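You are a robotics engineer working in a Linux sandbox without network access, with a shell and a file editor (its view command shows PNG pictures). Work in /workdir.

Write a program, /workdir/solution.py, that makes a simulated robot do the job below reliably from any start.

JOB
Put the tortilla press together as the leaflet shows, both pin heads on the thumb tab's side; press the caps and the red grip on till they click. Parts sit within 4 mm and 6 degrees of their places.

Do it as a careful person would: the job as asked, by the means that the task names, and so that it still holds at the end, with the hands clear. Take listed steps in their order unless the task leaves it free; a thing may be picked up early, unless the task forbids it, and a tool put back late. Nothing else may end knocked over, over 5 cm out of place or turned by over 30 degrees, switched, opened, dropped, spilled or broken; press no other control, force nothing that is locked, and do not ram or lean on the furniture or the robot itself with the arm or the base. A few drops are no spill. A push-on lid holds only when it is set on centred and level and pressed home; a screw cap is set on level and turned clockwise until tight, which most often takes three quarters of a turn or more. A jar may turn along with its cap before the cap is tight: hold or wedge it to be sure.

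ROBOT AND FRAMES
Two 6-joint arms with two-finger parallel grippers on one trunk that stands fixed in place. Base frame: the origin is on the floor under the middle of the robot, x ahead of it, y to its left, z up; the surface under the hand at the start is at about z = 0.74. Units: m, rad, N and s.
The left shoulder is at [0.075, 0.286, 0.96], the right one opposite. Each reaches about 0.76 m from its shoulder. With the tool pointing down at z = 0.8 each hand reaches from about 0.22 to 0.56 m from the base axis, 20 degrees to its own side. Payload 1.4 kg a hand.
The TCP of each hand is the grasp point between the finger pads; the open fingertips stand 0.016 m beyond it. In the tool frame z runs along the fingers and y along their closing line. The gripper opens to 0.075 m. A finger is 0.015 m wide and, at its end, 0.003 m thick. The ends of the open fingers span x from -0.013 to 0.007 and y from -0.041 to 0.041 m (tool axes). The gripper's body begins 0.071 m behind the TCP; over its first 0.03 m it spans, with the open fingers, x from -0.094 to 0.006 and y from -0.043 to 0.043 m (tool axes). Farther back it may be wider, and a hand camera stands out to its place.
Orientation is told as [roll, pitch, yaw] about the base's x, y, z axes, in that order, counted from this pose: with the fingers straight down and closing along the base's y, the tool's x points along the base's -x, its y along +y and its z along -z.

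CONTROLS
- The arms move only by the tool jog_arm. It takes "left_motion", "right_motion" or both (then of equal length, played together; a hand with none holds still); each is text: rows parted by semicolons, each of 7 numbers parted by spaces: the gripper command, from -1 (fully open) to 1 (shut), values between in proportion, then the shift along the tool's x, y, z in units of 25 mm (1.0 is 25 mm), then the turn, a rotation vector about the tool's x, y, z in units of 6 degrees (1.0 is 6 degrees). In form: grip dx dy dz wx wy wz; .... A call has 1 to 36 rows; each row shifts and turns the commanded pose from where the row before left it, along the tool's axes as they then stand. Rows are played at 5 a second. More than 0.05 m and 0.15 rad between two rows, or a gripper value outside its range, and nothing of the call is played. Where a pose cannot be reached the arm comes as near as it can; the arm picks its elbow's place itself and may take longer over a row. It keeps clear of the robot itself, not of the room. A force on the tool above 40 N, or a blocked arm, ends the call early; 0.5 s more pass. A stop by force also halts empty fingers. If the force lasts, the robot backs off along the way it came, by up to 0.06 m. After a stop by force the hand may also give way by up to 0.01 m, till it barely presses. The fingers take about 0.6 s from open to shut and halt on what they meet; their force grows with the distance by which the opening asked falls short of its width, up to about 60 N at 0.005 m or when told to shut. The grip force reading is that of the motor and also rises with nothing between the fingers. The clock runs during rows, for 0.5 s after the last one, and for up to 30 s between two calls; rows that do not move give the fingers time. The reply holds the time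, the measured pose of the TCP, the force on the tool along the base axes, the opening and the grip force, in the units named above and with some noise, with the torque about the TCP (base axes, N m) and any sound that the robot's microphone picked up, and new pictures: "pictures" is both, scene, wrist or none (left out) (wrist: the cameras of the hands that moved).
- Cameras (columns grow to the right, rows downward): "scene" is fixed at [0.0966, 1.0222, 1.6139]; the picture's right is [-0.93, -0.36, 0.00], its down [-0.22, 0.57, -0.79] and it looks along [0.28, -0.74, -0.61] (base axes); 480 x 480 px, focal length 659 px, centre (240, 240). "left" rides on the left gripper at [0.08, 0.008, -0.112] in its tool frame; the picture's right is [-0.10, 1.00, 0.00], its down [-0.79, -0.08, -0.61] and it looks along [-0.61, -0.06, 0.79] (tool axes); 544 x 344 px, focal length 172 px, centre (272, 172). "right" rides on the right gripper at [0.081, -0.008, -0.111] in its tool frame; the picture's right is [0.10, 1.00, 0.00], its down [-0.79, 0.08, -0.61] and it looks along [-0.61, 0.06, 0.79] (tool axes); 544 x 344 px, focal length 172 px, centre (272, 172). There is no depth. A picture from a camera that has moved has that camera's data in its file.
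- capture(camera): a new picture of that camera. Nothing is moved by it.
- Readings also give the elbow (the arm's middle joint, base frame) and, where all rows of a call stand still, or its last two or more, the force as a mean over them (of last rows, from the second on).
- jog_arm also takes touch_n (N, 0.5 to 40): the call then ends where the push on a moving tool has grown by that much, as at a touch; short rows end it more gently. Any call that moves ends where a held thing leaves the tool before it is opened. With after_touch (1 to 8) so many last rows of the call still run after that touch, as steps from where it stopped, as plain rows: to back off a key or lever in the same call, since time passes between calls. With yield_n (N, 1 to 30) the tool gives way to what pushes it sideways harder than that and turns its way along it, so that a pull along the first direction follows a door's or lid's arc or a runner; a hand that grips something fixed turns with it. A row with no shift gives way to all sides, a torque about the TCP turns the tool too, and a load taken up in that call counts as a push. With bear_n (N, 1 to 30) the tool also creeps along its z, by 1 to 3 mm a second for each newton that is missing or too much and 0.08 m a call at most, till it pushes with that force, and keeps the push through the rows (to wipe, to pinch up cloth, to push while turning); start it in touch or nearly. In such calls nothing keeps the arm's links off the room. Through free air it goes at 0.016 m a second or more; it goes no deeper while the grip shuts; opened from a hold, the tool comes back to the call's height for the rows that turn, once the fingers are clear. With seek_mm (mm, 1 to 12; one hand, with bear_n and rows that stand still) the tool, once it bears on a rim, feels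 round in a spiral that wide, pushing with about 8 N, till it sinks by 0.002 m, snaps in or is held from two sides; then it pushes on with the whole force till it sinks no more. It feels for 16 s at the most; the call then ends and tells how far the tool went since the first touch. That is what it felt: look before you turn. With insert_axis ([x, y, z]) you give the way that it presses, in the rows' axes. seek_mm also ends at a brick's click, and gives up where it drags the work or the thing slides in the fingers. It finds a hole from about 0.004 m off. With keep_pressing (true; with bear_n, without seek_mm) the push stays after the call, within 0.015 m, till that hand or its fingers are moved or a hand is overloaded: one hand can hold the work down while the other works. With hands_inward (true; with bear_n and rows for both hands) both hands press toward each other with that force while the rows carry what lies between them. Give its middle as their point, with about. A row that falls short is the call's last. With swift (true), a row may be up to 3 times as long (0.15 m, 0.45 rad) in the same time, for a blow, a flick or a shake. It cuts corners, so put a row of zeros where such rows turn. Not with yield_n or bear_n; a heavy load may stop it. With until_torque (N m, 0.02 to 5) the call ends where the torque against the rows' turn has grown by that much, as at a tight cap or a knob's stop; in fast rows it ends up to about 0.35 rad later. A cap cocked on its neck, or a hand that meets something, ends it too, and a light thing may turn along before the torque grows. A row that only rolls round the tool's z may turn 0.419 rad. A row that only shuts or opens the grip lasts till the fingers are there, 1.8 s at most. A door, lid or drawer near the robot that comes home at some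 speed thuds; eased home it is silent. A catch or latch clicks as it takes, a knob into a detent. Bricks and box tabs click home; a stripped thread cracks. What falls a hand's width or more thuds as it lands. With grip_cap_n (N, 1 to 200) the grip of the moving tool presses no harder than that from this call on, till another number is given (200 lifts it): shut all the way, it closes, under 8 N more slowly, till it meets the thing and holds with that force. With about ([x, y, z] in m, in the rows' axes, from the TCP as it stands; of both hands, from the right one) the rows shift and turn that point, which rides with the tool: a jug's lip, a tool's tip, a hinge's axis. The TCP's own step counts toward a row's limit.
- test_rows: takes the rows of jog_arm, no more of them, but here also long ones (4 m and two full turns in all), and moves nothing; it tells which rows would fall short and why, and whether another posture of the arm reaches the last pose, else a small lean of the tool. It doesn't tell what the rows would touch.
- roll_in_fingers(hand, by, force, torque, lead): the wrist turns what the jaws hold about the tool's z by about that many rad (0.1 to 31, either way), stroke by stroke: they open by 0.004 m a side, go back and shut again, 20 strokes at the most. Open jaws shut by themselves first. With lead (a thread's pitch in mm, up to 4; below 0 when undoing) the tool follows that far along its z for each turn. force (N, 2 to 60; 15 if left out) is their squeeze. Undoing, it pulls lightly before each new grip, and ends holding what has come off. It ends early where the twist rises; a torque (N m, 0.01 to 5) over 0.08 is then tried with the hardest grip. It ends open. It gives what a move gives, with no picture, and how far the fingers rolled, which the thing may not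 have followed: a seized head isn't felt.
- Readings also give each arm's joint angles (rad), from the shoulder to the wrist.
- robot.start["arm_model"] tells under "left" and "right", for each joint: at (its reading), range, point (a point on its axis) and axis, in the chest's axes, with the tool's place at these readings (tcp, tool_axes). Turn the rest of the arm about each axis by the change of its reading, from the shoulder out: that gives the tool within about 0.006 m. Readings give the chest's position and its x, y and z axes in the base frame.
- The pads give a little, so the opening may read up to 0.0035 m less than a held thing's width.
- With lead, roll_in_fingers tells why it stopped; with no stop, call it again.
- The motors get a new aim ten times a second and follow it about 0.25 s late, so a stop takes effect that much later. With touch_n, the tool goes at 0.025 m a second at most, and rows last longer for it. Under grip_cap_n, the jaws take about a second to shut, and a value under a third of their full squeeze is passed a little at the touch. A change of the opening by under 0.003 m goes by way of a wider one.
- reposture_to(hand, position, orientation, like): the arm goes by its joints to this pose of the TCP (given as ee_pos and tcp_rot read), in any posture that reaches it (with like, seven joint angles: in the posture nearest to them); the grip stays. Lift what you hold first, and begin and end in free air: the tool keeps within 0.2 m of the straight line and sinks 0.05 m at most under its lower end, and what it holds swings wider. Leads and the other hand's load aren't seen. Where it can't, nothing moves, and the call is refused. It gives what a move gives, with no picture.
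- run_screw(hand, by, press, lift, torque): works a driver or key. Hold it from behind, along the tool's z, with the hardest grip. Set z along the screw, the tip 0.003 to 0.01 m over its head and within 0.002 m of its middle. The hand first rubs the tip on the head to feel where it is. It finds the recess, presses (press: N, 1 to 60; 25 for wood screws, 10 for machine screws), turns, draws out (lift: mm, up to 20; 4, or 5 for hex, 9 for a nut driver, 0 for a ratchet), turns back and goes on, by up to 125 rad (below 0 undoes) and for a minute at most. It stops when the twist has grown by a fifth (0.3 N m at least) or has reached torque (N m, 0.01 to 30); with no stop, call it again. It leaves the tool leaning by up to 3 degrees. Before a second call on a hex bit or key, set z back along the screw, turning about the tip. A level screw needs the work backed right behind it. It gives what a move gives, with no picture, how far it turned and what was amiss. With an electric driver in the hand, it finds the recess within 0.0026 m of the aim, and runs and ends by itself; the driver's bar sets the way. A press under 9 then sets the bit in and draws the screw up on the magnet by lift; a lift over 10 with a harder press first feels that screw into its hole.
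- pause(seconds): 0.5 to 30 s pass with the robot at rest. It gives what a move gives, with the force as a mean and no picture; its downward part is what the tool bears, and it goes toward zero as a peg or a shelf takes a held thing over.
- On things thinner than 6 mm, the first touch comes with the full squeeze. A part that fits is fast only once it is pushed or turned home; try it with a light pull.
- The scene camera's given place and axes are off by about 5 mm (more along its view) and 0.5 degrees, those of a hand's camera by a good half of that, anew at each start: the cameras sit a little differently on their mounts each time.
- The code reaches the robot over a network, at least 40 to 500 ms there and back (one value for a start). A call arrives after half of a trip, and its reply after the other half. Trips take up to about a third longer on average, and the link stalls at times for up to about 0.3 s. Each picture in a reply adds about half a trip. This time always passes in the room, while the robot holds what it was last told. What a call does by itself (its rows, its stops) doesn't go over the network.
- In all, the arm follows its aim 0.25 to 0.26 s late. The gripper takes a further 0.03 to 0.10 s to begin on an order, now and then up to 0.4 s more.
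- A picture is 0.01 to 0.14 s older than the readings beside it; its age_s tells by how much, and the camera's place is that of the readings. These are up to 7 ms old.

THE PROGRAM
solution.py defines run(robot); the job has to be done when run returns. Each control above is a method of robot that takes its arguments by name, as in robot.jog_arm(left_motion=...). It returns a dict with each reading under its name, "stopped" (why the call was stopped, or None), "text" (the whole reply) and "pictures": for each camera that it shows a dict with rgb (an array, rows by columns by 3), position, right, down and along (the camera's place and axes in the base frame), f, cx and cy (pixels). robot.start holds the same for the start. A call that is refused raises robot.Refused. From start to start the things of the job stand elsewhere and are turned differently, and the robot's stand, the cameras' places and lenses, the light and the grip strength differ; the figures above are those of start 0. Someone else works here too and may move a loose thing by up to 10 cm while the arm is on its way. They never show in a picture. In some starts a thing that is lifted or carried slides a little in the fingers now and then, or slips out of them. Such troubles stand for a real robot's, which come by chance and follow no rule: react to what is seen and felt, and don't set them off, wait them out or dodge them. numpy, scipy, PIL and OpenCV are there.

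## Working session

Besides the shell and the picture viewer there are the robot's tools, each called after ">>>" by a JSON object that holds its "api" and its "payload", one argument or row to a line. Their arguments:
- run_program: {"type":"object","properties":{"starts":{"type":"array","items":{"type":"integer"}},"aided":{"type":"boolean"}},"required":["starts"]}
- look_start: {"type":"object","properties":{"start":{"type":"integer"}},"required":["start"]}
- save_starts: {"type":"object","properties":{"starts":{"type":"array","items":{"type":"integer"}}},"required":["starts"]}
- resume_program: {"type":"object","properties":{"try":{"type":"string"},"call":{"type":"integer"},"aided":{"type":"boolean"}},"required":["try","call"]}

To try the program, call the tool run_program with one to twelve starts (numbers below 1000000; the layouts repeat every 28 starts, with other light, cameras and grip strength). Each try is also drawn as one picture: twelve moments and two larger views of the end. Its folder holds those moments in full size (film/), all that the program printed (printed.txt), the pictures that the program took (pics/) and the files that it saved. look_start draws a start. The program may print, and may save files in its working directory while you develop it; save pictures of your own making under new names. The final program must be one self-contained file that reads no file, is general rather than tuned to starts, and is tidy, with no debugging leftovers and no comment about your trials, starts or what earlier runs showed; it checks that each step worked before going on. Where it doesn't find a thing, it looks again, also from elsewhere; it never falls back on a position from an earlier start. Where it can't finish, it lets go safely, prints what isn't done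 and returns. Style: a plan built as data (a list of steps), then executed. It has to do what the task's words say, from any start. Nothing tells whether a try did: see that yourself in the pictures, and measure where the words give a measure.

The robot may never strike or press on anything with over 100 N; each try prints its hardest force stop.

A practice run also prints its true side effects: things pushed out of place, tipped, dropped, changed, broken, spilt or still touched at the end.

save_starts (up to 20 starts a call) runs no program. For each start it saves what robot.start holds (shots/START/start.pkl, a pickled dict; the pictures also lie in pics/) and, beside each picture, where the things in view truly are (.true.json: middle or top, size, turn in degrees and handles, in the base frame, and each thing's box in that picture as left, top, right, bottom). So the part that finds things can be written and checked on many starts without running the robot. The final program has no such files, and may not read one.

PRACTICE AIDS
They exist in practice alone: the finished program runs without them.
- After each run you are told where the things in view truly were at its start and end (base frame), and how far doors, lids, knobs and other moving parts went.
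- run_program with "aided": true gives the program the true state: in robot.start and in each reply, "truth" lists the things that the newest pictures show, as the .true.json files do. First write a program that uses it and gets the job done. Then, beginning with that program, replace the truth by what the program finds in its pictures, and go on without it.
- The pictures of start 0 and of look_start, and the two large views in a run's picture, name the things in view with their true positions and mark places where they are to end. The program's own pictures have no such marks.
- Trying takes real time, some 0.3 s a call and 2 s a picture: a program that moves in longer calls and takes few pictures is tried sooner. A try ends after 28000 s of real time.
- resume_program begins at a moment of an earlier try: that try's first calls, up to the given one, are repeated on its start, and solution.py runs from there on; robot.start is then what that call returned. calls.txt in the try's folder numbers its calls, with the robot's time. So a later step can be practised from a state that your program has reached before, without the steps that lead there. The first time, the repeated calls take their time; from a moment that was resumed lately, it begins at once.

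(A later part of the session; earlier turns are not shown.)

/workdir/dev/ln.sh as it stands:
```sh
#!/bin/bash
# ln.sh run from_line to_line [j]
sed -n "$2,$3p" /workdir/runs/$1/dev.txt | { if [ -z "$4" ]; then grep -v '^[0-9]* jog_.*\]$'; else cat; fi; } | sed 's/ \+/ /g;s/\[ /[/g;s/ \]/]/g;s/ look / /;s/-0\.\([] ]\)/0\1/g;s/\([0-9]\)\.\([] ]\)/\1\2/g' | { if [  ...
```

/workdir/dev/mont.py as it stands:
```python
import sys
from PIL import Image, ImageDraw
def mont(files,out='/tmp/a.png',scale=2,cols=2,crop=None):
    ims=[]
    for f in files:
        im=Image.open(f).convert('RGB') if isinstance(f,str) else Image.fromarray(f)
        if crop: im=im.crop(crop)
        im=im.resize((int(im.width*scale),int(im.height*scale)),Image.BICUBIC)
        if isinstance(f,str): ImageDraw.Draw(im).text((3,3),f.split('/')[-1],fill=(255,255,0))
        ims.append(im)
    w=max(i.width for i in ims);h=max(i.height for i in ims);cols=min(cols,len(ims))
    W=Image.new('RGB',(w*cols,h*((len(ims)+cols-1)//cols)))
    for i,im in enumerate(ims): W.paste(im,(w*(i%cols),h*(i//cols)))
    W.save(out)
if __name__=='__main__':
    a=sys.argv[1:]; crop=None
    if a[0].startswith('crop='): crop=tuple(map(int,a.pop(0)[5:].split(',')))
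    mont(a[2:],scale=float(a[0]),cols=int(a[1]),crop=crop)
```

>>> {"api": "run_program", "payload": {
  "starts": [1012,2013,30014,40015,500016,600018]
}}

```text
start 1012: the program ran to its end; ended at 1955 s after 1360 calls; force stops 0; side effects: none; picture: runs/037_start1012/film.png
truly, at the start (base frame, m): press base middle [0.538, 0.056, 0.775], turned -78.0 degrees; press lid middle [0.549, 0.381, 0.769], turned -96.0 degrees; press lever middle [0.525, 0.261, 0.767], turned -96.0 degrees; brass pin middle [0.436, -0.165, 0.757], turned -178.0 degrees; brass pin middle [0.491, -0.163, 0.757], turned -178.0 degrees; lever grip middle [0.598, -0.155, 0.759], turned -178.0 degrees; pin cap middle [0.544, -0.114, 0.757], turned -178.0 degrees; pin cap middle [0.546, -0.174, 0.757], turned -178.0 degrees; lid board middle [0.535, 0.345, 0.748], turned -96.0 degrees; pin board middle [0.511, -0.158, 0.746], turned -88.0 degrees
truly, at the end (base frame, m): press base middle [0.37, 0.016, 0.775], turned -93.0 degrees; press lid middle [0.384, 0.012, 0.773], turned -93.0 degrees; press lever middle [0.364, 0.016, 0.797], turned -93.0 degrees; brass pin middle [0.466, 0.009, 0.77], turned 177.0 degrees; brass pin middle [0.273, 0.021, 0.796], turned 177.0 degrees; lever grip middle [0.602, -0.153, 0.759], turned -178.0 degrees; pin cap middle [0.396, 0.085, 0.776], turned 0.0 degrees; pin cap middle [0.469, 0.05, 0.77], turned 177.0 degrees; lid board middle [0.535, 0.345, 0.748], turned -96.0 degrees; pin board middle [0.515, -0.156, 0.746], turned -88.0 degrees
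0:7/28s 1:24/56s lay the lid into the low fork: the lid's knuckle rests on the fork
2:45/169s push the far pin through from the thumb tab's side: the far pin sticks 74 mm before its place
3:113/652s 4:140/1036s lay the lever into the tall fork: the lever has slid in the fingers
lay the lever into the tall fork: the lever has slid in the fingers
5:59/1255s 6:119/1396s press the near cap on: the near cap does not click
press the near cap on: the near cap sticks 68 mm before its place
press the near cap on: the near cap sticks 78 mm before its place
press the near cap on: the fingers do not get round the near cap
press the near cap on: the fingers do not get round the near cap
Not done: press the near cap on; press the red grip on; take the hands clear

start 2013: the program ran to its end; ended at 302 s after 246 calls; force stops 0; side effects: none; picture: runs/037_start2013/film.png
truly, at the start (base frame, m): press base middle [0.515, -0.002, 0.775], turned -88.0 degrees; press lid middle [0.54, 0.324, 0.769], turned -89.0 degrees; press lever middle [0.531, 0.202, 0.767], turned -89.0 degrees; brass pin middle [0.45, -0.209, 0.757], turned -180.0 degrees; brass pin middle [0.505, -0.209, 0.757], turned -180.0 degrees; lever grip middle [0.612, -0.205, 0.759], turned -180.0 degrees; pin cap middle [0.559, -0.162, 0.757], turned 180.0 degrees; pin cap middle [0.559, -0.222, 0.757], turned 180.0 degrees; pin board middle [0.525, -0.205, 0.746], turned -90.0 degrees; lid board middle [0.531, 0.287, 0.748], turned -89.0 degrees
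truly, at the end (base frame, m): press base middle [0.326, -0.009, 0.775], turned -91.0 degrees; press lid middle [0.34, -0.012, 0.773], turned -91.0 degrees; press lever middle [0.531, 0.202, 0.767], turned -89.0 degrees; brass pin middle [0.423, -0.012, 0.77], turned 179.0 degrees; brass pin middle [0.505, -0.209, 0.757], turned -180.0 degrees; lever grip middle [0.613, -0.205, 0.759], turned -180.0 degrees; pin cap middle [0.56, -0.162, 0.757], turned 180.0 degrees; pin cap middle [0.56, -0.222, 0.757], turned 180.0 degrees; lid board middle [0.531, 0.287, 0.748], turned -89.0 degrees; pin board middle [0.526, -0.205, 0.746], turned -90.0 degrees
0:7/21s 1:35/54s 2:67/131s 3:113/251s press the far cap on: the right hand does not reach there
press the far cap on: the right hand does not reach there
press the far cap on: the far cap is out of reach
press the far cap on: the far cap is out of reach
press the far cap on: the far cap is out of reach
Not done: press the far cap on; lay the lever into the tall fork; push the near pin through from the thumb tab's side; press the near cap on; press the red grip on; take the hands clear

start 30014: the program ran to its end; ended at 943 s after 652 calls; force stops 0; side effects: none; picture: runs/037_start30014/film.png
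truly, at the start (base frame, m): press base middle [0.535, -0.006, 0.775], turned -78.0 degrees; press lid middle [0.54, 0.319, 0.769], turned -88.0 degrees; press lever middle [0.533, 0.196, 0.767], turned -88.0 degrees; brass pin middle [0.45, -0.209, 0.757], turned -180.0 degrees; brass pin middle [0.505, -0.209, 0.757], turned -180.0 degrees; lever grip middle [0.612, -0.205, 0.759], turned -180.0 degrees; pin cap middle [0.559, -0.162, 0.757], turned 180.0 degrees; pin cap middle [0.559, -0.222, 0.757], turned 180.0 degrees; lid board middle [0.531, 0.281, 0.748], turned -88.0 degrees; pin board middle [0.525, -0.205, 0.746], turned -90.0 degrees
truly, at the end (base frame, m): press base middle [0.364, 0.002, 0.775], turned -92.0 degrees; press lid middle [0.379, -0.001, 0.773], turned -92.0 degrees; press lever middle [0.358, 0.002, 0.797], turned -92.0 degrees; brass pin middle [0.461, -0.001, 0.77], turned 179.0 degrees; brass pin middle [0.267, 0.004, 0.796], turned 178.0 degrees; lever grip middle [0.441, 0.0, 0.795], turned -92.0 degrees; pin cap middle [0.462, 0.04, 0.77], turned 179.0 degrees; pin cap middle [0.268, 0.045, 0.796], turned -2.0 degrees; lid board middle [0.531, 0.281, 0.748], turned -88.0 degrees; pin board middle [0.523, -0.205, 0.746], turned -90.0 degrees
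0:7/27s 1:25/54s 2:55/123s 3:94/236s 4:106/466s 5:53/588s 6:115/851s 7:120/1145s 8:70/1255s 9:7/1261s The press is put together.

start 40015: the program ran to its end; ended at 1284 s after 797 calls; force stops 0; side effects: none; picture: runs/037_start40015/film.png
truly, at the start (base frame, m): press base middle [0.543, 0.086, 0.775], turned -93.0 degrees; press lid middle [0.527, 0.447, 0.769], turned -84.0 degrees; press lever middle [0.53, 0.324, 0.767], turned -84.0 degrees; brass pin middle [0.45, -0.109, 0.757], turned -180.0 degrees; brass pin middle [0.505, -0.109, 0.757], turned -180.0 degrees; lever grip middle [0.612, -0.105, 0.759], turned -180.0 degrees; pin cap middle [0.559, -0.062, 0.757], turned 180.0 degrees; pin cap middle [0.559, -0.122, 0.757], turned 180.0 degrees; lid board middle [0.522, 0.409, 0.748], turned -84.0 degrees; pin board middle [0.525, -0.105, 0.746], turned -90.0 degrees
truly, at the end (base frame, m): press base middle [0.366, 0.06, 0.775], turned -90.0 degrees; press lid middle [0.381, 0.056, 0.773], turned -90.0 degrees; press lever middle [0.36, 0.06, 0.797], turned -90.0 degrees; brass pin middle [0.463, 0.059, 0.77], turned 180.0 degrees; brass pin middle [0.269, 0.06, 0.796], turned 0.0 degrees; lever grip middle [0.443, 0.06, 0.795], turned -90.0 degrees; pin cap middle [0.269, 0.101, 0.796], turned 0.0 degrees; pin cap middle [0.464, 0.1, 0.77], turned 180.0 degrees; lid board middle [0.522, 0.409, 0.748], turned -84.0 degrees; pin board middle [0.524, -0.105, 0.746], turned -90.0 degrees
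0:7/28s 1:22/55s 2:72/151s 3:107/295s 4:135/653s 5:61/806s 6:177/1167s 7:140/1380s 8:69/1495s 9:7/1502s The press is put together.

start 500016: the program ran to its end; ended at 952 s after 695 calls; force stops 0; side effects: press cap0 is still touched; picture: runs/037_start500016/film.png
truly, at the start (base frame, m): press base middle [0.527, 0.021, 0.775], turned -99.0 degrees; press lid middle [0.553, 0.342, 0.769], turned -95.0 degrees; press lever middle [0.533, 0.221, 0.767], turned -95.0 degrees; brass pin middle [0.45, -0.209, 0.757], turned -180.0 degrees; brass pin middle [0.505, -0.209, 0.757], turned -180.0 degrees; lever grip middle [0.612, -0.205, 0.759], turned -180.0 degrees; pin cap middle [0.559, -0.162, 0.757], turned 180.0 degrees; pin cap middle [0.559, -0.222, 0.757], turned 180.0 degrees; lid board middle [0.54, 0.306, 0.748], turned -95.0 degrees; pin board middle [0.525, -0.205, 0.746], turned -90.0 degrees
truly, at the end (base frame, m): press base middle [0.367, 0.006, 0.775], turned -88.0 degrees; press lid middle [0.382, 0.003, 0.773], turned -88.0 degrees; press lever middle [0.361, 0.006, 0.797], turned -88.0 degrees; brass pin middle [0.464, 0.009, 0.77], turned 2.0 degrees; brass pin middle [0.269, 0.0, 0.796], turned 2.0 degrees; lever grip middle [0.612, -0.206, 0.759], turned -180.0 degrees; pin cap middle [0.268, 0.084, 0.868], turned -170.0 degrees; pin cap middle [0.463, 0.05, 0.77], turned -178.0 degrees; lid board middle [0.541, 0.306, 0.748], turned -95.0 degrees; pin board middle [0.525, -0.205, 0.746], turned -90.0 degrees
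0:7/27s 1:22/51s 2:80/143s 3:110/274s 4:123/550s 5:52/669s 6:120/942s press the near cap on: the left hand was held back on its way
press the near cap on: the right hand does not reach there
press the near cap on: the right hand was held back on its way
press the near cap on: the right hand does not reach there
press the near cap on: the right hand does not reach there
Not done: press the near cap on; press the red grip on; take the hands clear
The hands are not clear: the right hand does not reach there

start 600018: the program ran to its end; ended at 1201 s after 759 calls; force stops 0; side effects: none; picture: runs/037_start600018/film.png
truly, at the start (base frame, m): press base middle [0.504, 0.044, 0.775], turned -89.0 degrees; press lid middle [0.519, 0.339, 0.769], turned -82.0 degrees; press lever middle [0.527, 0.217, 0.767], turned -82.0 degrees; brass pin middle [0.45, -0.209, 0.757], turned -180.0 degrees; brass pin middle [0.505, -0.209, 0.757], turned -180.0 degrees; lever grip middle [0.612, -0.205, 0.759], turned -180.0 degrees; pin cap middle [0.559, -0.162, 0.757], turned 180.0 degrees; pin cap middle [0.559, -0.222, 0.757], turned 180.0 degrees; lid board middle [0.515, 0.301, 0.748], turned -82.0 degrees; pin board middle [0.525, -0.205, 0.746], turned -90.0 degrees
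truly, at the end (base frame, m): press base middle [0.366, 0.015, 0.775], turned -85.0 degrees; press lid middle [0.381, 0.013, 0.773], turned -84.0 degrees; press lever middle [0.519, 0.186, 0.759], turned -147.0 degrees; brass pin middle [0.463, 0.024, 0.77], turned -175.0 degrees; brass pin middle [0.505, -0.208, 0.757], turned 179.0 degrees; lever grip middle [0.613, -0.204, 0.759], turned 180.0 degrees; pin cap middle [0.388, 0.088, 0.776], turned -177.0 degrees; pin cap middle [0.562, -0.221, 0.757], turned 0.0 degrees; lid board middle [0.516, 0.303, 0.748], turned -82.0 degrees; pin board middle [0.526, -0.203, 0.746], turned -90.0 degrees
0:7/22s 1:22/49s 2:66/133s 3:114/283s press the far cap on: the far cap does not click
press the far cap on: the far cap sticks 177 mm before its place
press the far cap on: the far cap sticks 175 mm before its place
press the far cap on: the fingers do not get round the far cap
press the far cap on: the fingers do not get round the far cap
Not done: press the far cap on; lay the lever into the tall fork; push the near pin through from the thumb tab's side; press the near cap on; press the red grip on; take the hands clear
```

```bash
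cd /workdir; for s in 2013 500016 600018 1012; do echo $s; grep -n '!!\|=====' runs/037_start$s/dev.txt | cut -c1-130 | tail -32 | grep -v '===== [01]'; done; dev/ln.sh 037_start2013 17 60 j | cut -c1-170
```

```text
2013
55:===== 2 lay the lid into the low fork
114:===== 3 push the far pin through from the thumb tab's side
216:===== 4 press the far cap on
228:!! 230 press the far cap on: the right hand does not reach there
234:===== 4 press the far cap on
241:!! 235 press the far cap on: the right hand does not reach there
247:===== 4 press the far cap on
250:!! 237 press the far cap on: the far cap is out of reach
256:===== 4 press the far cap on
259:!! 239 press the far cap on: the far cap is out of reach
265:===== 4 press the far cap on
268:!! 241 press the far cap on: the far cap is out of reach
269:!! 241 Not done: press the far cap on; lay the lever into the tall fork; push the near pin through from the thumb tab's side; 
500016
49:===== 2 lay the lid into the low fork
113:===== 3 push the far pin through from the thumb tab's side
213:===== 4 press the far cap on
350:===== 5 lay the lever into the tall fork
403:===== 6 push the near pin through from the thumb tab's side
513:===== 7 press the near cap on
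642:!! 631 press the near cap on: the left hand was held back on its way
659:===== 7 press the near cap on
697:!! 680 press the near cap on: the right hand does not reach there
706:===== 7 press the near cap on
711:!! 689 press the near cap on: the right hand was held back on its way
717:!! 691 press the near cap on: the right hand does not reach there
723:!! 693 press the near cap on: the right hand does not reach there
724:!! 693 Not done: press the near cap on; press the red grip on; take the hands clear
730:!! 695 The hands are not clear: the right hand does not reach there
600018
49:===== 2 lay the lid into the low fork
109:===== 3 push the far pin through from the thumb tab's side
209:===== 4 press the far cap on
345:!! 323 press the far cap on: the far cap does not click
359:===== 4 press the far cap on
481:!! 487 press the far cap on: the far cap sticks 177 mm before its place
496:===== 4 press the far cap on
618:!! 652 press the far cap on: the far cap sticks 175 mm before its place
645:===== 4 press the far cap on
666:!! 713 press the far cap on: the fingers do not get round the far cap
672:===== 4 press the far cap on
693:!! 754 press the far cap on: the fingers do not get round the far cap
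694:!! 754 Not done: press the far cap on; lay the lever into the tall fork; push the near pin through from the thumb tab's side; 
1012
51:===== 2 lay the lid into the low fork
91:!! 72 lay the lid into the low fork: the lid's knuckle rests on the fork
97:===== 2 lay the lid into the low fork
134:===== 3 push the far pin through from the thumb tab's side
248:!! 267 push the far pin through from the thumb tab's side: the far pin sticks 74 mm before its place
256:===== 3 push the far pin through from the thumb tab's side
351:===== 4 press the far cap on
495:===== 5 lay the lever into the tall fork
537:!! 565 lay the lever into the tall fork: the lever has slid in the fingers
555:===== 5 lay the lever into the tall fork
582:!! 596 lay the lever into the tall fork: the lever has slid in the fingers
600:===== 5 lay the lever into the tall fork
656:===== 6 push the near pin through from the thumb tab's side
758:===== 7 press the near cap on
915:!! 936 press the near cap on: the near cap does not click
929:===== 7 press the near cap on
1058:!! 1107 press the near cap on: the near cap sticks 68 mm before its place
1072:===== 7 press the near cap on
1185:!! 1254 press the near cap on: the near cap sticks 78 mm before its place
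1211:===== 7 press the near cap on
1232:!! 1314 press the near cap on: the fingers do not get round the near cap
1238:===== 7 press the near cap on
1259:!! 1355 press the near cap on: the fingers do not get round the near cap
1260:!! 1355 Not done: press the near cap on; press the red grip on; take the hands clear
> drag base
8 jog_ l p[300 425.1 929.7] gap 74.8 F[3.4, 1.3, 1.0]
9 repo l p[299.4 426.2 929.6] gap 74.8 F[0.4, -0.6, 1.5]
10 jog_ l p[299.3 426.3 929.5] gap 74.8 F[0.8, -0.3, 0.4]
> grasp base
11 jog_ r p[404.2 -23.1 873.9] gap 75.0 F[-2.4, -0.3, -1.2]
12 jog_ r p[404.3 -23.1 873.9] gap 75.0 F[-0.4, -1.2, -0.1]
 13 r6.2/1.0 base 0.76 [540.6 1.6 740] [0 0 3.5] x1
> steer right 3.5
14 jog_ r p[427.4 -20.5 833.2] gap 75.0 F[-7.7, -5.1, -0.6]
 15 r3.8/0.3 base 0.80 [543.1 3.3 740] [0 0 3.9] x1
 trim 4 calls 8.4 -> 3.1 [-2.1, -1.7, -1.0]
 20 r2.3/0.1 base 0.80 [543.3 3.5 740] [0 0 3.9] x1
 trim 2 calls 5.3 -> 2.8 [0.3, 0.0, -2.1]
 23 r2.5/0.3 base 0.80 [543.4 3.6 740] [0 0 3.9] x1
< steer 6.3
> steer right 3
24 jog_ r p[436.4 -11.8 817.8] gap 75.0 F[-1.2, -0.9, 1.4]
 25 r7.8/0.4 base 0.78 [544.4 4.4 740] [0 0 3.9] x1
 trim 4 calls 17.5 -> 2.2 [4.3, 3.1, -0.9]
 30 r1.6/0.1 base 0.83 [544.4 4.5 740] [0 0 3.9] x1
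< steer 1.8
31 jog_ r p[428.1 -19.8 802.5] gap 62.1 F[3.7, 3.8, 0.8]
32 jog_ r p[427.4 -19.1 802.6] gap 62.1 F[1.3, 0.6, 0.4]
 33 r0.0/0.0 base 0.81 H[-86.9 -0.1 74.9] [180 -7.6 -179.9] x1
34 jog_ r p[244.3 -33 800] gap 62.1 F[7.1, 4.9, -0.1]
35 jog_ r p[237.3 -35.7 800.4] gap 62.1 F[8.3, 3.1, -0.4]
36 jog_ r p[236.5 -35.5 800.7] gap 62.1 F[6.4, -2.9, 1.5]
37 jog_ r p[236.1 -36.6 800.6] gap 62.1 F[9.1, 0.5, 4.7]
> put_back right
> release base
38 jog_ r p[240.3 -33.1 799.9] gap 62.1 F[0.4, -0.3, -0.3]
39 jog_ r p[238.1 -35.8 800.4] gap 75.0 F[1.1, 0.7, 0.5]
> withdraw right
40 jog_ r p[238.1 -34.9 873.8] gap 75.0 F[0.0, -0.3, -2.7]
 41 r2.9/0.9 base 0.78 [356 -4.3 740] [0 0 0.8] x1
42 jog_ l p[298.1 427.3 928.2] gap 74.8 F[0.2, -0.1, 0.2]
== saved 2 call 42
===== 2 lay the lid into the low fork
> grasp lid
43 jog_ l p[533.7 328.2 849.5] gap 74.8 F[0.2, -0.6, 1.9]
44 jog_ l p[534.5 328.2 847.7] gap 36.1 F[1.4, 0.4, 1.4]
 45 l1.5/1.1 lid 0.77 [534.2 330.1 755.9] [0 0 3.2] x1
> steer left 3.5
```

```bash
cd /workdir && dev/ln.sh 037_start2013 1 16; dev/ln.sh 037_start2013 216 250 j | cut -c1-200; echo; dev/ln.sh 037_start500016 590 730 j | cut -c1-260
```

```text
===== 0 find the parts
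1 repo r p[452.9 -216.9 963.8] gap 75.0 F[-5.9, -0.2, -1.9]
3 repo l p[454 221.3 961.5] gap 74.8 F[-5.0, 4.2, -2.7]
 5 find l6.7/1.9 base True [515.5 -6.7 740] [0 0 2.9] x6
 5 find l0.8/0.2 lid True [519.7 322.2 755.5] [0 0 1.9] x11
 5 find l0.2/0.0 lever True [436.5 193.7 767] [0 0 1.9] x16
 6 find r0.1/0.0 far pin True [531.2 -254.1 756.7] [0 0 3.4] x22
 6 find r0.9/0.0 near pin True [474.2 -256.4 756.7] [0 0 3.8] x27
 6 find r0.1/0.0 far cap True [581.6 -167.2 757] [0 0 2.3] x32
 6 find r0.0/0.0 near cap False [607.3 -44.1 757] [0 0 -14] x37
 6 find r1.4/0.1 grip True [638.6 -235.3 759] [0 0 2.2] x40
== saved 1 call 7
===== 1 draw the base within reach
===== 4 press the far cap on
> hand_over far cap
223 jog_ l p[297.3 419.8 935.5] gap 0.0 F[0.2, -0.8, -1.9]
224 repo l p[296.2 419.4 929.8] gap 0.0 F[-2.2, -1.2, -0.4]
225 jog_ l p[295.9 419.3 929] gap 0.0 F[-1.2, -1.8, -0.6]
> grasp far cap
226 jog_ r p[558 -168.8 843.2] gap 3.6 F[-4.9, -1.2, 0.3]
227 jog_ r p[557.6 -170.1 838.5] gap 31.6 F[-5.0, -1.8, 0.1]
 228 r8.4/0.7 far cap 0.95 [591.9 -157.7 756.9] [0 0 0.7] x1
> steer right 3.5
229 jog_ r p[564.4 -168.9 780.3] gap 31.6 F[-1.5, -0.7, 1.3]
 230 r4.8/0.8 far cap 0.94 [593.5 -157.1 757] [-0.1 0 0.5] x1
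!! 230 press the far cap on: the right hand does not reach there
> recover
> withdraw left
231 jog_ l p[296.5 419.9 929] gap 0.0 F[-1.9, -2.0, -0.5]
> withdraw right
232 jog_ r p[556.6 -170.7 795.9] gap 31.6 F[7.5, 2.5, -0.9]
===== 4 press the far cap on
> hand_over far cap
> grasp far cap
233 jog_ r p[575.6 -165.5 845.8] gap 31.6 F[-3.9, -1.7, 0.0]
234 jog_ r p[573.9 -165.8 837.7] gap 31.6 F[-8.5, -2.7, -0.4]
 235 r9.1/0.9 far cap 0.67 [625.8 -149 757.9] [-0.1 0 -11.9] x3
> steer right 3.5
!! 235 press the far cap on: the right hand does not reach there
> recover
> withdraw left
236 jog_ l p[296.6 420.2 929] gap 0.0 F[-1.8, -0.8, 0.2]
> withdraw right
237 jog_ r p[574.4 -165 867.8] gap 31.6 F[-2.6, -1.3, -2.6]
===== 4 press the far cap on
> hand_over far cap
> grasp far cap
!! 237 press the far cap on: the far cap is out of reach

 579 l0.1/0.0 near cap 0.98 ~[-0.4 40 18.3] [1.1 0.7 -0.4] H[-9.6 -0.2 20.7] [-149 0 90] | B 0.66 366.5 5.4 2.4 x1
> steer left 1.8
580 jog_ l p[266.1 63.3 813.2] gap 16.7 F[0.9, 1.0, 2.0]
 581 l0.7/0.1 near cap 0.95 ~[2.1 20.7 1.4] [-0.6 -0.4 0.1] H[-9.5 -0.2 20.4] [-149.4 0 90] | B 0.67 366.5 5.4 2.4 x1
 trim 6 calls 2.7 -> 1.4 [2.7, -2.2, -1.3]
 588 l0.2/0.1 near cap 0.97 ~[0.4 20.9 -1.3] [0.1 0 0] H[-9.5 -0.2 20.4] [-149.4 0 90] | B 0.62 366.5 5.4 2.4 x2
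< steer 1.6
> enter left 9
589 jog_ l p[264 62.2 810.7] gap 16.7 F[-0.1, 1.2, -2.9]
590 jog_ l p[265.9 61.7 808.3] gap 16.7 F[-2.8, 2.4, 1.1]
 591 l0.7/0.3 near cap 0.84 ~[0 19.2 -3.3] [0.1 0.2 0.1] H[-9.5 -0.2 20.3] [-149.7 0 90] | B 0.65 366.5 5.4 2.3 x1
592 jog_ l p[266.7 58.9 813] gap 16.7 F[0.3, 0.5, -4.3]
593 jog_ l p[266.6 59.8 808.8] gap 16.7 F[-2.6, 2.5, 1.8]
 594 l0.5/0.1 near cap 0.88 ~[1.4 18.4 -2.6] [0.5 0.1 0] H[-9.4 -0.2 20.1] [-149.9 0 90] | B 0.63 366.5 5.4 2.3 x1
595 jog_ l p[267.8 56.4 814.9] gap 16.7 F[3.5, -2.6, -0.8]
596 jog_ l p[266.2 56.5 808.1] gap 16.7 F[-2.4, 3.4, 0.9]
 597 l1.0/0.2 near cap 0.98 ~[1.4 15.1 -3.6] [0.3 0.1 -0.2] H[-9.4 -0.2 20] [-150 0 90] | B 0.62 366.5 5.4 2.4 x1
598 jog_ l p[266.8 52.1 816] gap 16.7 F[3.3, -0.9, -1.6]
599 jog_ l p[265.7 51.4 808.1] gap 16.7 F[-3.0, 3.8, 0.8]
 600 l1.0/0.3 near cap 0.98 ~[0.7 9.2 -4.4] [0.5 0.2 0.6] H[-9.4 -0.2 19.9] [-150.2 0 90] | B 0.65 366.5 5.4 2.3 x1
601 jog_ l p[263.6 50.4 813.6] gap 16.7 F[-0.2, 0.3, -2.3]
602 jog_ l p[265.2 51.5 809.8] gap 16.7 F[-3.8, 3.4, 1.2]
 603 l0.7/0.1 near cap 0.96 ~[-1.3 8.1 -2.8] [0.5 0.4 -0.3] H[-9.3 -0.3 19.8] [-150.3 0 90] | B 0.66 366.5 5.5 2.3 x1
604 jog_ l p[267 47.5 816.8] gap 16.7 F[0.4, 0.5, -2.6]
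> feed left 2.5
605 jog_ l p[267.5 47.6 809.5] gap 16.7 F[-2.7, 4.3, -0.1]
606 jog_ l p[267.7 46.8 811.5] gap 16.7 F[1.7, 1.6, -2.6]
 607 l1.4/0.1 near cap 0.90 ~[3.1 5.2 -2.4] [0.3 0 0.3] H[-9.3 -0.3 19.7] [-150.5 0 90] | B 0.65 366.5 5.4 2.3 x1
608 jog_ l p[267.6 46.4 812.9] gap 16.7 F[3.4, 1.1, -3.7]
 609 l0.8/0.1 near cap 0.96 ~[2.2 4.5 -1.4] [0.3 -0.3 0.4] H[-9.2 -0.3 19.6] [-150.6 0 90] | B 0.67 366.5 5.4 2.3 x1
610 jog_ r p[268.3 -53.1 807.7] gap 4.7 F[2.1, -2.0, -0.8]
611 jog_ l p[267.6 46.1 813.6] gap 16.7 F[1.6, 4.3, -3.0]
612 jog_ r p[268.2 -52.9 807.7] gap 4.7 F[0.8, -3.6, -1.0]
613 jog_ l p[267.4 45.7 813.9] gap 16.7 F[1.2, 5.3, -2.6]
614 jog_ r p[268.1 -52.7 808.2] gap 4.7 F[1.9, -5.6, -0.9]
615 jog_ l p[267.4 44.9 814.1] gap 16.7 F[1.0, 5.4, -3.0]
616 jog_ r p[268 -52.6 808.4] gap 4.7 F[3.4, -5.3, -2.4]
617 jog_ l p[267.4 44.6 814.4] gap 16.7 F[1.5, 6.5, -2.7]
618 jog_ r p[267.8 -52.4 808.5] gap 4.7 F[2.4, -6.0, -3.1]
619 jog_ l p[267.6 44.2 814.9] gap 16.7 F[0.2, 8.1, -4.0]
620 jog_ r p[267.6 -52.2 808.6] gap 4.7 F[2.0, -8.0, -2.0]
621 jog_ l p[267.4 43.7 815.3] gap 16.7 F[1.7, 9.3, -3.3]
622 jog_ r p[267.5 -51.8 808.8] gap 4.4 F[0.8, -7.7, -3.1]
623 jog_ l p[267 43.2 815.4] gap 16.7 F[0.5, 10.2, -3.4]
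624 jog_ r p[266.8 -51.8 808.8] gap 4.7 F[2.8, -9.8, -3.1]
625 jog_ l p[267 42.7 816] gap 16.7 F[0.3, 10.4, -3.6]
626 jog_ r p[266.7 -51.5 808.9] gap 4.7 F[1.3, -10.5, -2.8]
627 jog_ l p[266.7 42.5 816.5] gap 16.7 F[0.9, 11.6, -4.6]
628 jog_ r p[266.5 -51.3 809.2] gap 4.7 F[1.5, -12.1, -1.2]
629 jog_ l p[266.6 42.1 816.8] gap 16.7 F[0.8, 13.3, -3.8]
630 jog_ r p[266.3 -51 809.5] gap 4.7 F[0.5, -13.3, -2.9]
631 jog_ l p[264.4 45.3 815.1] gap 16.7 F[0.7, 1.8, 0.5] stops so far: 1 stopped in row 5 (left hand): the arm was blocked; the commanded pose is now the measured one
!! 631 press the near cap on: the left hand was held back on its way
> recover
632 jog_ r p[264.3 -66.2 800] gap 4.7 F[1.6, 0.9, -0.8] stops so far: 1
633 jog_ l p[265.1 46 814.9] gap 16.7 F[-0.6, 1.1, -0.6] stops so far: 1
634 jog_ r p[257.7 -95.3 785.8] gap 4.7 F[0.1, 1.2, 1.2] stops so far: 1
635 jog_ l p[264.8 45.5 815] gap 16.7 F[0.1, 0.9, 0.1] stops so far: 1
636 jog_ r p[232.7 -156.6 765.1] gap 4.7 F[1.2, 2.0, -2.3] stops so far: 1
637 jog_ l p[264.9 45.3 815] gap 16.7 F[-0.2, 0.6, -0.6] stops so far: 1
> withdraw left
638 jog_ l p[264.6 67 816.2] gap 16.7 F[2.1, -2.9, -0.7] stops so far: 1
639 jog_ l p[265.9 67.1 883.8] gap 16.7 F[-0.7, -1.4, -2.4] stops so far: 1
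640 repo l p[264.7 67.4 883] gap 16.7 F[-0.5, 0.7, -0.5] stops so far: 1
641 jog_ l p[264.5 67.2 882.9] gap 16.7 F[-0.7, 0.3, 0.0] stops so far: 1
> withdraw right
642 jog_ r p[223.9 -210.1 770.6] gap 4.7 F[2.4, 1.7, -2.4] stops so far: 1
643 jog_ r p[226.4 -201 758.8] gap 4.7 F[-1.9, 0.2, 1.5] stops so far: 1
644 jog_ r p[204.7 -225.1 878] gap 4.7 F[0.1, -1.2, -2.7] stops so far: 1
===== 7 press the near cap on
645 jog_ l p[264.3 83.7 831.5] gap 16.7 F[-0.3, -1.0, 1.6] stops so far: 1
 646 l1.8/0.3 near cap 0.99 ~[-0.5 40 19.7] [1 0.2 -0.4] H[-9.2 -0.3 19.7] [-150.5 0 90] | B 0.67 366.6 5.4 2.3 x1
647 jog_ r p[204.1 -225.2 878.7] gap 4.7 F[0.7, -1.4, -2.3] stops so far: 1
648 jog_ r p[253.5 -140.4 810.6] gap 4.7 F[-0.5, 0.9, 3.4] stops so far: 1
 649 r3.8/0.3 near pin - ~[0 0 0] [0 0 0] | B 0.80 366.7 5.7 2.2 x1
650 jog_ r p[252.4 -122.7 770.3] gap 4.7 F[-1.5, -1.3, 2.9] stops so far: 1
 651 r0.7/0.5 base 0.80 [366.8 5.7 740.5] [0.2 0.1 2.3] x1
> push_pin near pin
> steer right 1.6
652 jog_ r p[253.8 -117.6 773] gap 4.7 F[-2.4, -2.4, 1.5] stops so far: 1
 654 l1.0/0.1 r0.9/0.2 base 0.67/0.84 [366.8 5.7 740.5] [0.2 0.1 2.3] x1
655 jog_ r p[257.1 -115.7 775.8] gap 4.7 F[0.0, -0.3, -2.6] stops so far: 1
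656 jog_ r p[257.7 -115 776.3] gap 4.7 F[0.1, -0.9, -3.6] stops so far: 1
657 jog_ r p[257.9 -114.8 776.6] gap 4.7 F[0.6, -0.4, -3.9] stops so far: 1
658 jog_ r p[258.6 -114.4 777.4] gap 4.7 F[1.0, 0.0, -3.2] stops so far: 1
659 jog_ r p[258.9 -114.8 777.2] gap 4.7 F[-1.1, 0.2, 0.3] stops so far: 1
660 jog_ r p[258.7 -114.7 777] gap 4.7 F[-1.5, -0.7, 0.8] stops so far: 1
661 jog_ r p[258.7 -114.9 776.9] gap 4.7 F[-2.8, -1.2, 1.5] stops so far: 1
 trim 7 calls 73.9 -> 68.5 [-2.8, -1.2, 1.5]
 663 l0.5/0.1 r1.1/0.0 base 0.66/0.84 [366.8 5.7 740.5] [0.2 0.1 2.3] x1
664 jog_ r p[258 -116.1 777.1] gap 4.7 F[-1.5, -0.8, -1.5] stops so far: 1
665 jog_ r p[258 -115.5 777] gap 4.7 F[-2.0, -1.0, -1.6] stops so far: 1
666 jog_ r p[258 -115.2 777.3] gap 4.7 F[1.0, 0.0, -3.3] stops so far: 1
667 jog_ r p[258.1 -115.2 777.4] gap 4.7 F[1.4, 0.6, -2.8] stops so far: 1
668 jog_ r p[258.7 -115.6 777.5] gap 4.7 F[0.8, 0.9, -1.9] stops so far: 1
669 jog_ r p[258.5 -115.2 777.6] gap 4.7 F[0.7, 1.2, -2.5] stops so far: 1
670 jog_ r p[259.1 -115.8 777.5] gap 4.7 F[-1.2, 0.7, -0.9] stops so far: 1
 trim 7 calls 68.0 -> 68.4 [-1.2, 0.7, -0.9]
 672 l0.3/0.1 r0.6/0.1 base 0.66/0.83 [366.8 5.7 740.5] [0.2 0.1 2.3] x1
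< steer 68.0
> feed right -0.5
673 jog_ r p[251.7 -174.8 789.6] gap 4.7 F[3.0, 2.1, -1.5] stops so far: 1
674 jog_ r p[248.3 -230.3 798.4] gap 4.7 F[3.2, 1.4, -2.6] stops so far: 1
 676 l0.2/0.1 r1.2/0.2 base 0.65/0.79 [366.9 5.5 740.5] [0.2 0.1 2.4] x2
677 jog_ r p[231.4 -277.9 808.8] gap 4.7 F[1.2, 1.7, -2.8] stops so far: 1
678 jog_ r p[247.9 -320.2 826.1] gap 4.7 F[-2.2, 2.3, -1.0] stops so far: 1
 680 l0.2/0.1 r0.7/0.1 base 0.66/0.64 [366.9 5.7 740.5] [0.2 0.1 2.5] x2
!! 680 press the near cap on: the right hand does not reach there
> recover
681 jog_ r p[203.7 -366.9 864.3] gap 4.7 F[2.0, -0.2, 0.7] stops so far: 1
> withdraw left
682 jog_ l p[267.8 82.7 884.3] gap 16.7 F[0.3, -0.8, -3.1] stops so far: 1
> withdraw right
683 jog_ r p[170 -413.2 910.9] gap 4.7 F[-1.2, 4.0, -3.1] stops so far: 1
684 jog_ r p[172.7 -406.3 901.2] gap 4.7 F[1.2, 2.2, 1.0] stops so far: 1
685 jog_ r p[122 -412.8 941.6] gap 4.7 F[-2.0, -2.2, -2.2] stops so far: 1
===== 7 press the near cap on
686 jog_ l p[263.6 80.9 826.5] gap 16.7 F[0.6, 0.0, 1.9] stops so far: 1
 687 l0.6/0.2 near cap 0.99 ~[-0.7 39.5 16] [0.7 0.9 0.3] H[-9.3 -0.3 19.8] [-150.4 0 90] | B 0.65 366.9 5.7 2.5 x1
688 jog_ r p[120.2 -413 942.4] gap 4.7 F[-0.9, -1.4, -2.7] stops so far: 1
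689 jog_ r p[97.3 -410.3 966.6] gap 4.7 F[-1.5, -1.5, -3.0] right hand out of reach, approached as far as the arm can: row 2 (row 2: joint 4 at its end (1 is at the shoulder); short by 0.032 m and 0.122 rad) stops so far: 1
!! 689 press the near cap on: the right hand was held back on its way
> recover
> withdraw left
690 jog_ l p[266.1 79.6 882.5] gap 16.7 F[0.8, 0.0, -3.0] stops so far: 1
> withdraw right
691 jog_ r p[94.8 -410.4 967.8] gap 4.7 F[-0.9, -3.2, -1.1] stops so far: 1
!! 691 press the near cap on: the right hand does not reach there
> recover
> withdraw left
692 jog_ l p[265.4 80.2 882.7] gap 16.7 F[0.1, 0.4, -2.6] stops so far: 1
> withdraw right
693 jog_ r p[95.2 -410.2 967.9] gap 4.7 F[-1.7, -3.1, -1.8] stops so far: 1
!! 693 press the near cap on: the right hand does not reach there
!! 693 Not done: press the near cap on; press the red grip on; take the hands clear
> recover
> withdraw left
694 jog_ l p[265.6 80 883] gap 16.7 F[-0.5, 1.1, -3.1] stops so far: 1
> withdraw right
695 jog_ r p[95.3 -410.3 968.1] gap 4.7 F[-0.7, -2.6, -2.3] stops so far: 1
!! 695 The hands are not clear: the right hand does not reach there
```

```bash
cd /workdir && R=runs/037_start500016/ov; python3 dev/mont.py crop=380,180,720,440 1.0 4 $R/0588_left.jpg $R/0597_left.jpg $R/0600_left.jpg $R/0603_left.jpg $R/0607_left.jpg $R/0609_left.jpg $R/0646_left.jpg $R/0654_left.jpg; dev/ln.sh 037_start500016 555 590 j | cut -c1-200; echo; dev/ln.sh 037_start600018 270 380 j | cut -c1-180
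```

```text
543 jog_ l p[385.4 65.6 860.1] gap 36.1 F[-1.1, 0.1, 1.6]
 544 l5.5/0.1 near cap 0.95 [386.8 49.4 776.8] [0.2 0.1 3] x1
> steer left 3.5
545 jog_ l p[387.7 57.7 814.2] gap 36.1 F[0.3, 1.5, 1.9]
 546 l1.8/0.3 near cap 0.97 [386.7 49.2 776.8] [0.2 0.1 2.9] x1
< steer 2.7
> steer left 1.7
547 jog_ l p[385.7 57.7 792.1] gap 36.1 F[0.5, 1.1, 4.9]
 548 l0.3/0.0 near cap 0.99 [386.7 49.1 776.8] [0.2 0.1 2.9] x1
 trim 6 calls 2.5 -> 2.1 [-2.7, 4.7, 13.5]
 555 l0.5/0.0 near cap 0.98 [386.7 49.1 776.8] [0.2 0.1 2.9] x1
< steer 1.8
556 jog_ l p[382.6 55.7 789.1] gap 16.5 F[-3.1, 3.5, 9.5]
557 jog_ l p[384 57.1 790.4] gap 16.5 F[-0.9, -0.7, 1.3]
558 jog_ l p[383.8 58.2 846.1] gap 16.5 F[-0.8, 0.1, -2.2]
 559 l0.0/0.0 near cap 0.97 H[-9.7 -0.1 21.2] [-148.1 0 90] x1
560 jog_ l p[264.7 82.1 831.3] gap 16.5 F[0.4, 1.1, 2.8]
 561 l1.2/1.0 near cap 0.97 ~[1 38.8 19.4] [0.9 0.6 -0.1] H[-9.6 -0.1 20.9] [-148.6 0 90] | B 0.66 366.1 5.2 2.3 x1
562 jog_ r p[306.4 -428 930.2] gap 4.7 F[0.5, -0.5, 1.3]
563 jog_ r p[270.3 -83.3 832.7] gap 4.7 F[0.9, -0.4, 1.8]
 564 r0.8/0.6 near pin 0.82 ~[0.3 -0.8 -0.1] [0 0 -0.1] | B 0.77 366.2 5.3 2.4 x2
565 jog_ r p[268.9 -65.8 804.7] gap 4.7 F[0.6, -1.2, 2.8]
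 566 r0.8/0.2 base 0.72 [366.3 5.3 740.6] [0.2 0.1 2.4] x2
> push_pin near pin
> steer right 1.6
 trim 3 calls 4.2 -> 1.1 [-0.5, 0.1, 0.8]
 571 l0.6/0.3 r0.7/0.1 base 0.66/0.75 [366.3 5.3 740.6] [0.2 0.1 2.4] x1
< steer 0.9
> feed right -0.5
572 jog_ r p[267.5 -57 803.9] gap 4.7 F[-1.4, -3.5, 1.6]
573 jog_ r p[269.3 -55.5 805.8] gap 4.7 F[4.3, 0.6, -1.8]
 575 l0.4/0.1 r0.5/0.1 base 0.66/0.74 [366.4 5.3 740.6] [0.2 0.1 2.4] x1
 577 l0.1/0.0 r0.3/0.0 base 0.65/0.76 [366.4 5.4 740.6] [0.2 0.1 2.4] x1
578 jog_ r p[270.4 -52.9 807.7] gap 4.7 F[3.5, 0.5, -1.8]
> press_on near cap
 579 l0.1/0.0 near cap 0.98 ~[-0.4 40 18.3] [1.1 0.7 -0.4] H[-9.6 -0.2 20.7] [-149 0 90] | B 0.66 366.5 5.4 2.4 x1

 254 l3.5/0.6 far cap 0.97 ~[1.5 35.2 24.5] [-0.2 -0.7 0.5] H[-9 -0.2 20.7] [-148 0 90] | B 0.70 367.4 10.9 3.4 x1
255 jog_ r p[299.4 -429 930] gap 4.9 F[-1.2, 0.2, -0.7]
256 jog_ r p[468.2 -68 803.9] gap 4.9 F[1.2, 1.3, 2.0]
 257 r3.0/0.8 far pin 0.85 ~[0 0.2 0.1] [0 0 0] | B 0.77 367.4 11.2 3.4 x1
258 jog_ r p[465.4 -50.3 775.7] gap 4.9 F[0.7, -0.2, 3.0]
 259 r1.0/0.2 base 0.84 [367.4 11.2 740.3] [0 0 3.4] x1
> push_pin far pin
> steer right 1.6
260 jog_ r p[462.8 -44.8 774.7] gap 4.9 F[-4.4, -2.3, 1.5]
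 262 l0.8/0.4 r0.6/0.1 base 0.74/0.86 [367.4 11.2 740.3] [0 0 3.4] x1
< steer 1.5
> feed right -0.5
263 jog_ r p[461.5 -40.9 773] gap 4.9 F[-4.7, -2.4, 1.1]
264 jog_ r p[463.5 -39 774.5] gap 4.9 F[-4.9, -2.8, 1.3]
 266 l0.2/0.1 r0.6/0.2 base 0.74/0.85 [367.3 11.2 740.3] [0 0 3.4] x1
267 jog_ r p[464.4 -38.4 775] gap 4.9 F[-2.2, -1.1, 1.1]
268 jog_ r p[463.4 -37.2 775.1] gap 4.9 F[-4.8, -4.0, 1.4]
 270 l0.1/0.0 r0.4/0.1 base 0.73/0.85 [367.3 11.1 740.3] [0 0 3.4] x1
 272 l0.0/0.0 r0.1/0.0 base 0.74/0.85 [367.5 11.2 740.3] [0 0 3.4] x1
273 jog_ r p[462.6 -36.9 775.3] gap 4.9 F[-4.7, -4.5, 0.3]
> press_on far cap
 274 l0.1/0.0 far cap 0.98 ~[-0.8 36.4 20.9] [0.2 0 0.6] H[-9 -0.3 20.6] [-148.1 0 90] | B 0.74 367.5 11.2 3.4 x1
> steer left 1.8
275 jog_ l p[460 81.5 782.8] gap 16.4 F[-4.6, 1.9, 1.6]
 276 l0.4/0.2 far cap 0.83 ~[-0.1 19.1 1.2] [-0.5 0 -0.1] H[-8.9 -0.3 20.3] [-148.4 0 90] | B 0.79 367.5 11.2 3.4 x1
< steer 1.6
> enter left 9
277 jog_ l p[458.9 79.5 781.5] gap 16.4 F[-5.7, 2.3, 0.6]
278 jog_ l p[462.1 78 780.5] gap 16.4 F[-5.9, 2.5, 0.7]
 279 l0.5/0.1 far cap 0.98 ~[1.8 15.7 -1.5] [-0.1 0 0] H[-8.9 -0.3 20.3] [-148.5 0 90] | B 0.79 367.5 11.2 3.4 x1
280 jog_ l p[461.1 76 781.5] gap 16.4 F[3.9, 0.3, -1.2]
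281 jog_ l p[461.8 74.8 781.6] gap 16.4 F[-5.0, 3.1, 1.1]
 282 l0.5/0.1 far cap 0.85 ~[1 12.4 -0.8] [-0.1 0 0] H[-8.8 -0.4 20.1] [-148.7 0 90] | B 0.78 367.5 11.2 3.4 x1
283 jog_ l p[463.6 73.3 784.2] gap 16.4 F[1.5, -0.1, -1.7]
284 jog_ l p[462.1 71.5 783.5] gap 16.4 F[-2.6, 1.8, 1.1]
 285 l0.6/0.0 far cap 0.97 ~[1.5 9.8 1.4] [0 -0.1 0] H[-8.8 -0.4 20] [-148.9 0 90] | B 0.76 367.5 11.2 3.4 x1
286 jog_ l p[461.9 67.5 784] gap 16.4 F[-0.4, 1.0, 2.5]
287 jog_ l p[460.5 65.5 781] gap 16.4 F[-5.9, 4.6, 0.7]
 288 l0.5/0.1 far cap 0.96 ~[-0.3 4.3 -1.3] [-0.3 0.2 0.1] H[-8.8 -0.4 19.9] [-149.1 0 90] | B 0.76 367.4 11.2 3.4 x1
> feed left 2.5
289 jog_ l p[460.8 65 782.5] gap 16.4 F[-1.1, 1.3, 0.0]
290 jog_ l p[461.9 66.4 781.8] gap 16.4 F[-6.5, 1.7, 0.9]
 291 l0.8/0.1 far cap 0.97 ~[-0.2 3.5 -1] [0.2 0 -0.1] H[-8.7 -0.4 19.8] [-149.2 0 90] | B 0.76 367.5 11.2 3.4 x1
292 jog_ l p[461.2 64.1 783] gap 16.4 F[-0.9, 1.2, -1.3]
 293 l0.4/0.1 far cap 0.98 ~[-0.2 3.1 -0.5] [0.1 0.1 0] H[-8.7 -0.4 19.8] [-149.3 0 90] | B 0.75 367.5 11.2 3.4 x1
294 jog_ r p[461.1 -36.2 774.6] gap 4.9 F[-1.4, -5.7, -0.3]
295 jog_ l p[461.2 62.7 783.4] gap 16.4 F[-2.3, 2.4, -1.6]
296 jog_ r p[461.2 -35.4 774.6] gap 4.9 F[-3.8, -7.6, 1.2]
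297 jog_ l p[460.9 61.3 783.5] gap 16.4 F[-3.0, 3.5, -3.0]
298 jog_ r p[460 -32.9 775.5] gap 4.8 F[-4.6, -7.8, 0.0]
299 jog_ l p[460.5 59.8 783.9] gap 16.4 F[-1.8, 5.2, -2.2]
300 jog_ r p[459.2 -31.5 775.6] gap 4.9 F[-5.8, -8.8, 1.5]
301 jog_ l p[460.4 59.4 784.1] gap 16.4 F[-3.3, 7.2, -3.7]
302 jog_ r p[459.3 -30.8 775.8] gap 4.8 F[-2.7, -9.5, 0.3]
303 jog_ l p[460.6 59.2 784] gap 16.4 F[-2.1, 8.1, -2.4]
304 jog_ r p[459.1 -30.4 776] gap 4.8 F[-0.2, -11.3, 0.9]
305 jog_ l p[460.5 58.8 784.2] gap 16.4 F[-3.3, 9.5, -4.6]
306 jog_ r p[458.9 -29.9 776.1] gap 4.8 F[-1.3, -12.6, 0.0]
307 jog_ l p[460.6 58.2 784.5] gap 16.4 F[-2.5, 9.7, -3.2]
308 jog_ r p[458.9 -29.4 776.3] gap 4.8 F[-3.7, -14.1, 0.4]
309 jog_ l p[460.6 58 784.6] gap 16.4 F[0.4, 9.9, -2.9]
310 jog_ r p[458.7 -29.3 776.4] gap 4.8 F[-3.2, -14.6, -0.4]
311 jog_ l p[460.6 58 784.6] gap 16.4 F[0.1, 10.8, -2.2]
312 jog_ r p[458.7 -29.3 776.4] gap 4.8 F[-3.3, -14.4, 0.3]
313 jog_ l p[460.6 58 784.6] gap 16.4 F[-0.8, 9.9, -3.2]
314 jog_ r p[458.6 -29.3 776.4] gap 4.8 F[-2.7, -14.7, 0.0]
315 jog_ l p[460.6 58 784.6] gap 16.4 F[-0.5, 10.9, -3.1]
316 jog_ l p[460.5 60.2 784] gap 16.4 F[-0.6, 6.7, -1.7]
317 jog_ r p[459 -31.4 775.9] gap 4.9 F[1.3, -7.6, 0.5]
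318 jog_ l p[460.7 62.9 783.2] gap 16.4 F[2.0, 0.2, -1.8]
319 jog_ r p[459.4 -33.1 775.1] gap 4.9 F[-0.4, -2.0, 0.0]
320 jog_ l p[462 73.5 780.5] gap 16.4 F[4.2, -3.0, 1.2]
321 jog_ r p[464.6 -46.1 770.6] gap 4.9 F[3.1, 2.3, -0.6]
322 jog_ l p[457.7 99 774.4] gap 16.4 F[4.8, -1.6, -0.8]
 323 l0.5/0.1 far cap 0.99 ~[-1.4 30.9 -10.1] [4.3 1.3 1.5] H[-8.7 -0.4 19.8] [-149.3 0 90] | B 0.78 367.2 14.2 4.9 x1
!! 323 press the far cap on: the far cap does not click
> recover
324 jog_ r p[465.4 -51.2 768.8] gap 4.9 F[1.0, 1.2, -0.8]
325 jog_ l p[458.6 106 773.1] gap 16.4 F[2.8, -1.7, -1.4]
326 jog_ r p[468.1 -58.8 767] gap 4.9 F[3.5, 2.3, -0.4]
327 jog_ l p[459.6 117.6 770.6] gap 16.4 F[3.7, -2.1, -1.5]
328 jog_ r p[471.3 -72.9 762.8] gap 4.9 F[2.1, 1.4, -0.6]
329 jog_ l p[457.2 141.9 765.1] gap 16.4 F[3.1, -1.8, -0.6]
> withdraw left
330 jog_ l p[454.4 168.4 769] gap 16.4 F[4.6, -2.4, -1.1]
331 jog_ l p[454.4 175.5 874.7] gap 16.4 F[-1.1, 0.8, -2.7]
> withdraw right
332 jog_ r p[470.2 -99.4 758.7] gap 4.9 F[4.8, 2.1, -2.3]
333 jog_ r p[472.8 -101.5 878] gap 4.9 F[-0.4, -0.8, -2.6]
===== 4 press the far cap on
334 jog_ l p[458 123.2 800.2] gap 16.4 F[0.3, -0.9, 2.4]
 335 l1.9/0.2 far cap 0.85 ~[2.9 55.5 18.4] [3.8 0 1.2] H[-8.7 -0.4 19.7] [-149.3 0 90] | B 0.76 367.4 14.2 4.9 x1
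336 jog_ r p[472.7 -101.1 879.1] gap 4.9 F[0.3, -0.8, -1.8]
337 jog_ r p[469.7 -69.3 802.3] gap 4.9 F[1.2, -0.3, 2.0]
 338 r1.5/0.1 far pin 0.85 ~[0 0.4 0] [0 0 0] | B 0.76 367.3 13.9 4.8 x2
339 jog_ r p[468.1 -58.8 770.3] gap 4.9 F[-1.3, -0.9, 1.7]
 340 r1.0/0.1 base 0.86 [367.3 13.9 740.3] [0 0 4.8] x1
> push_pin far pin
> steer right 1.6
341 jog_ r p[467.3 -54.5 768] gap 4.9 F[-3.8, -2.1, 2.0]
 343 l0.7/0.1 r0.4/0.3 base 0.78/0.86 [367.3 13.9 740.3] [0 0 4.8] x1
 trim 7 calls 17.3 -> 15.6 [3.5, 0.8, -0.1]
 352 l0.6/0.1 r0.5/0.1 base 0.76/0.87 [367.3 13.9 740.3] [0 0 4.8] x1
 trim 7 calls 15.3 -> 15.7 [-0.9, -0.2, -1.3]
 361 l0.2/0.0 r0.4/0.1 base 0.76/0.87 [367.3 13.9 740.3] [0 0 4.8] x1
< steer 15.1
> feed right -0.5
362 jog_ r p[466.1 -60 765.5] gap 4.9 F[5.9, 2.7, -2.0]
363 jog_ r p[469.2 -66.2 770.1] gap 4.9 F[3.3, 1.5, -2.3]
 365 l0.0/0.0 r0.8/0.1 base 0.78/0.86 [367.3 13.8 740.3] [0 0 4.8] x1
366 jog_ r p[464.6 -65 770.1] gap 4.9 F[3.9, 1.0, -1.9]
```

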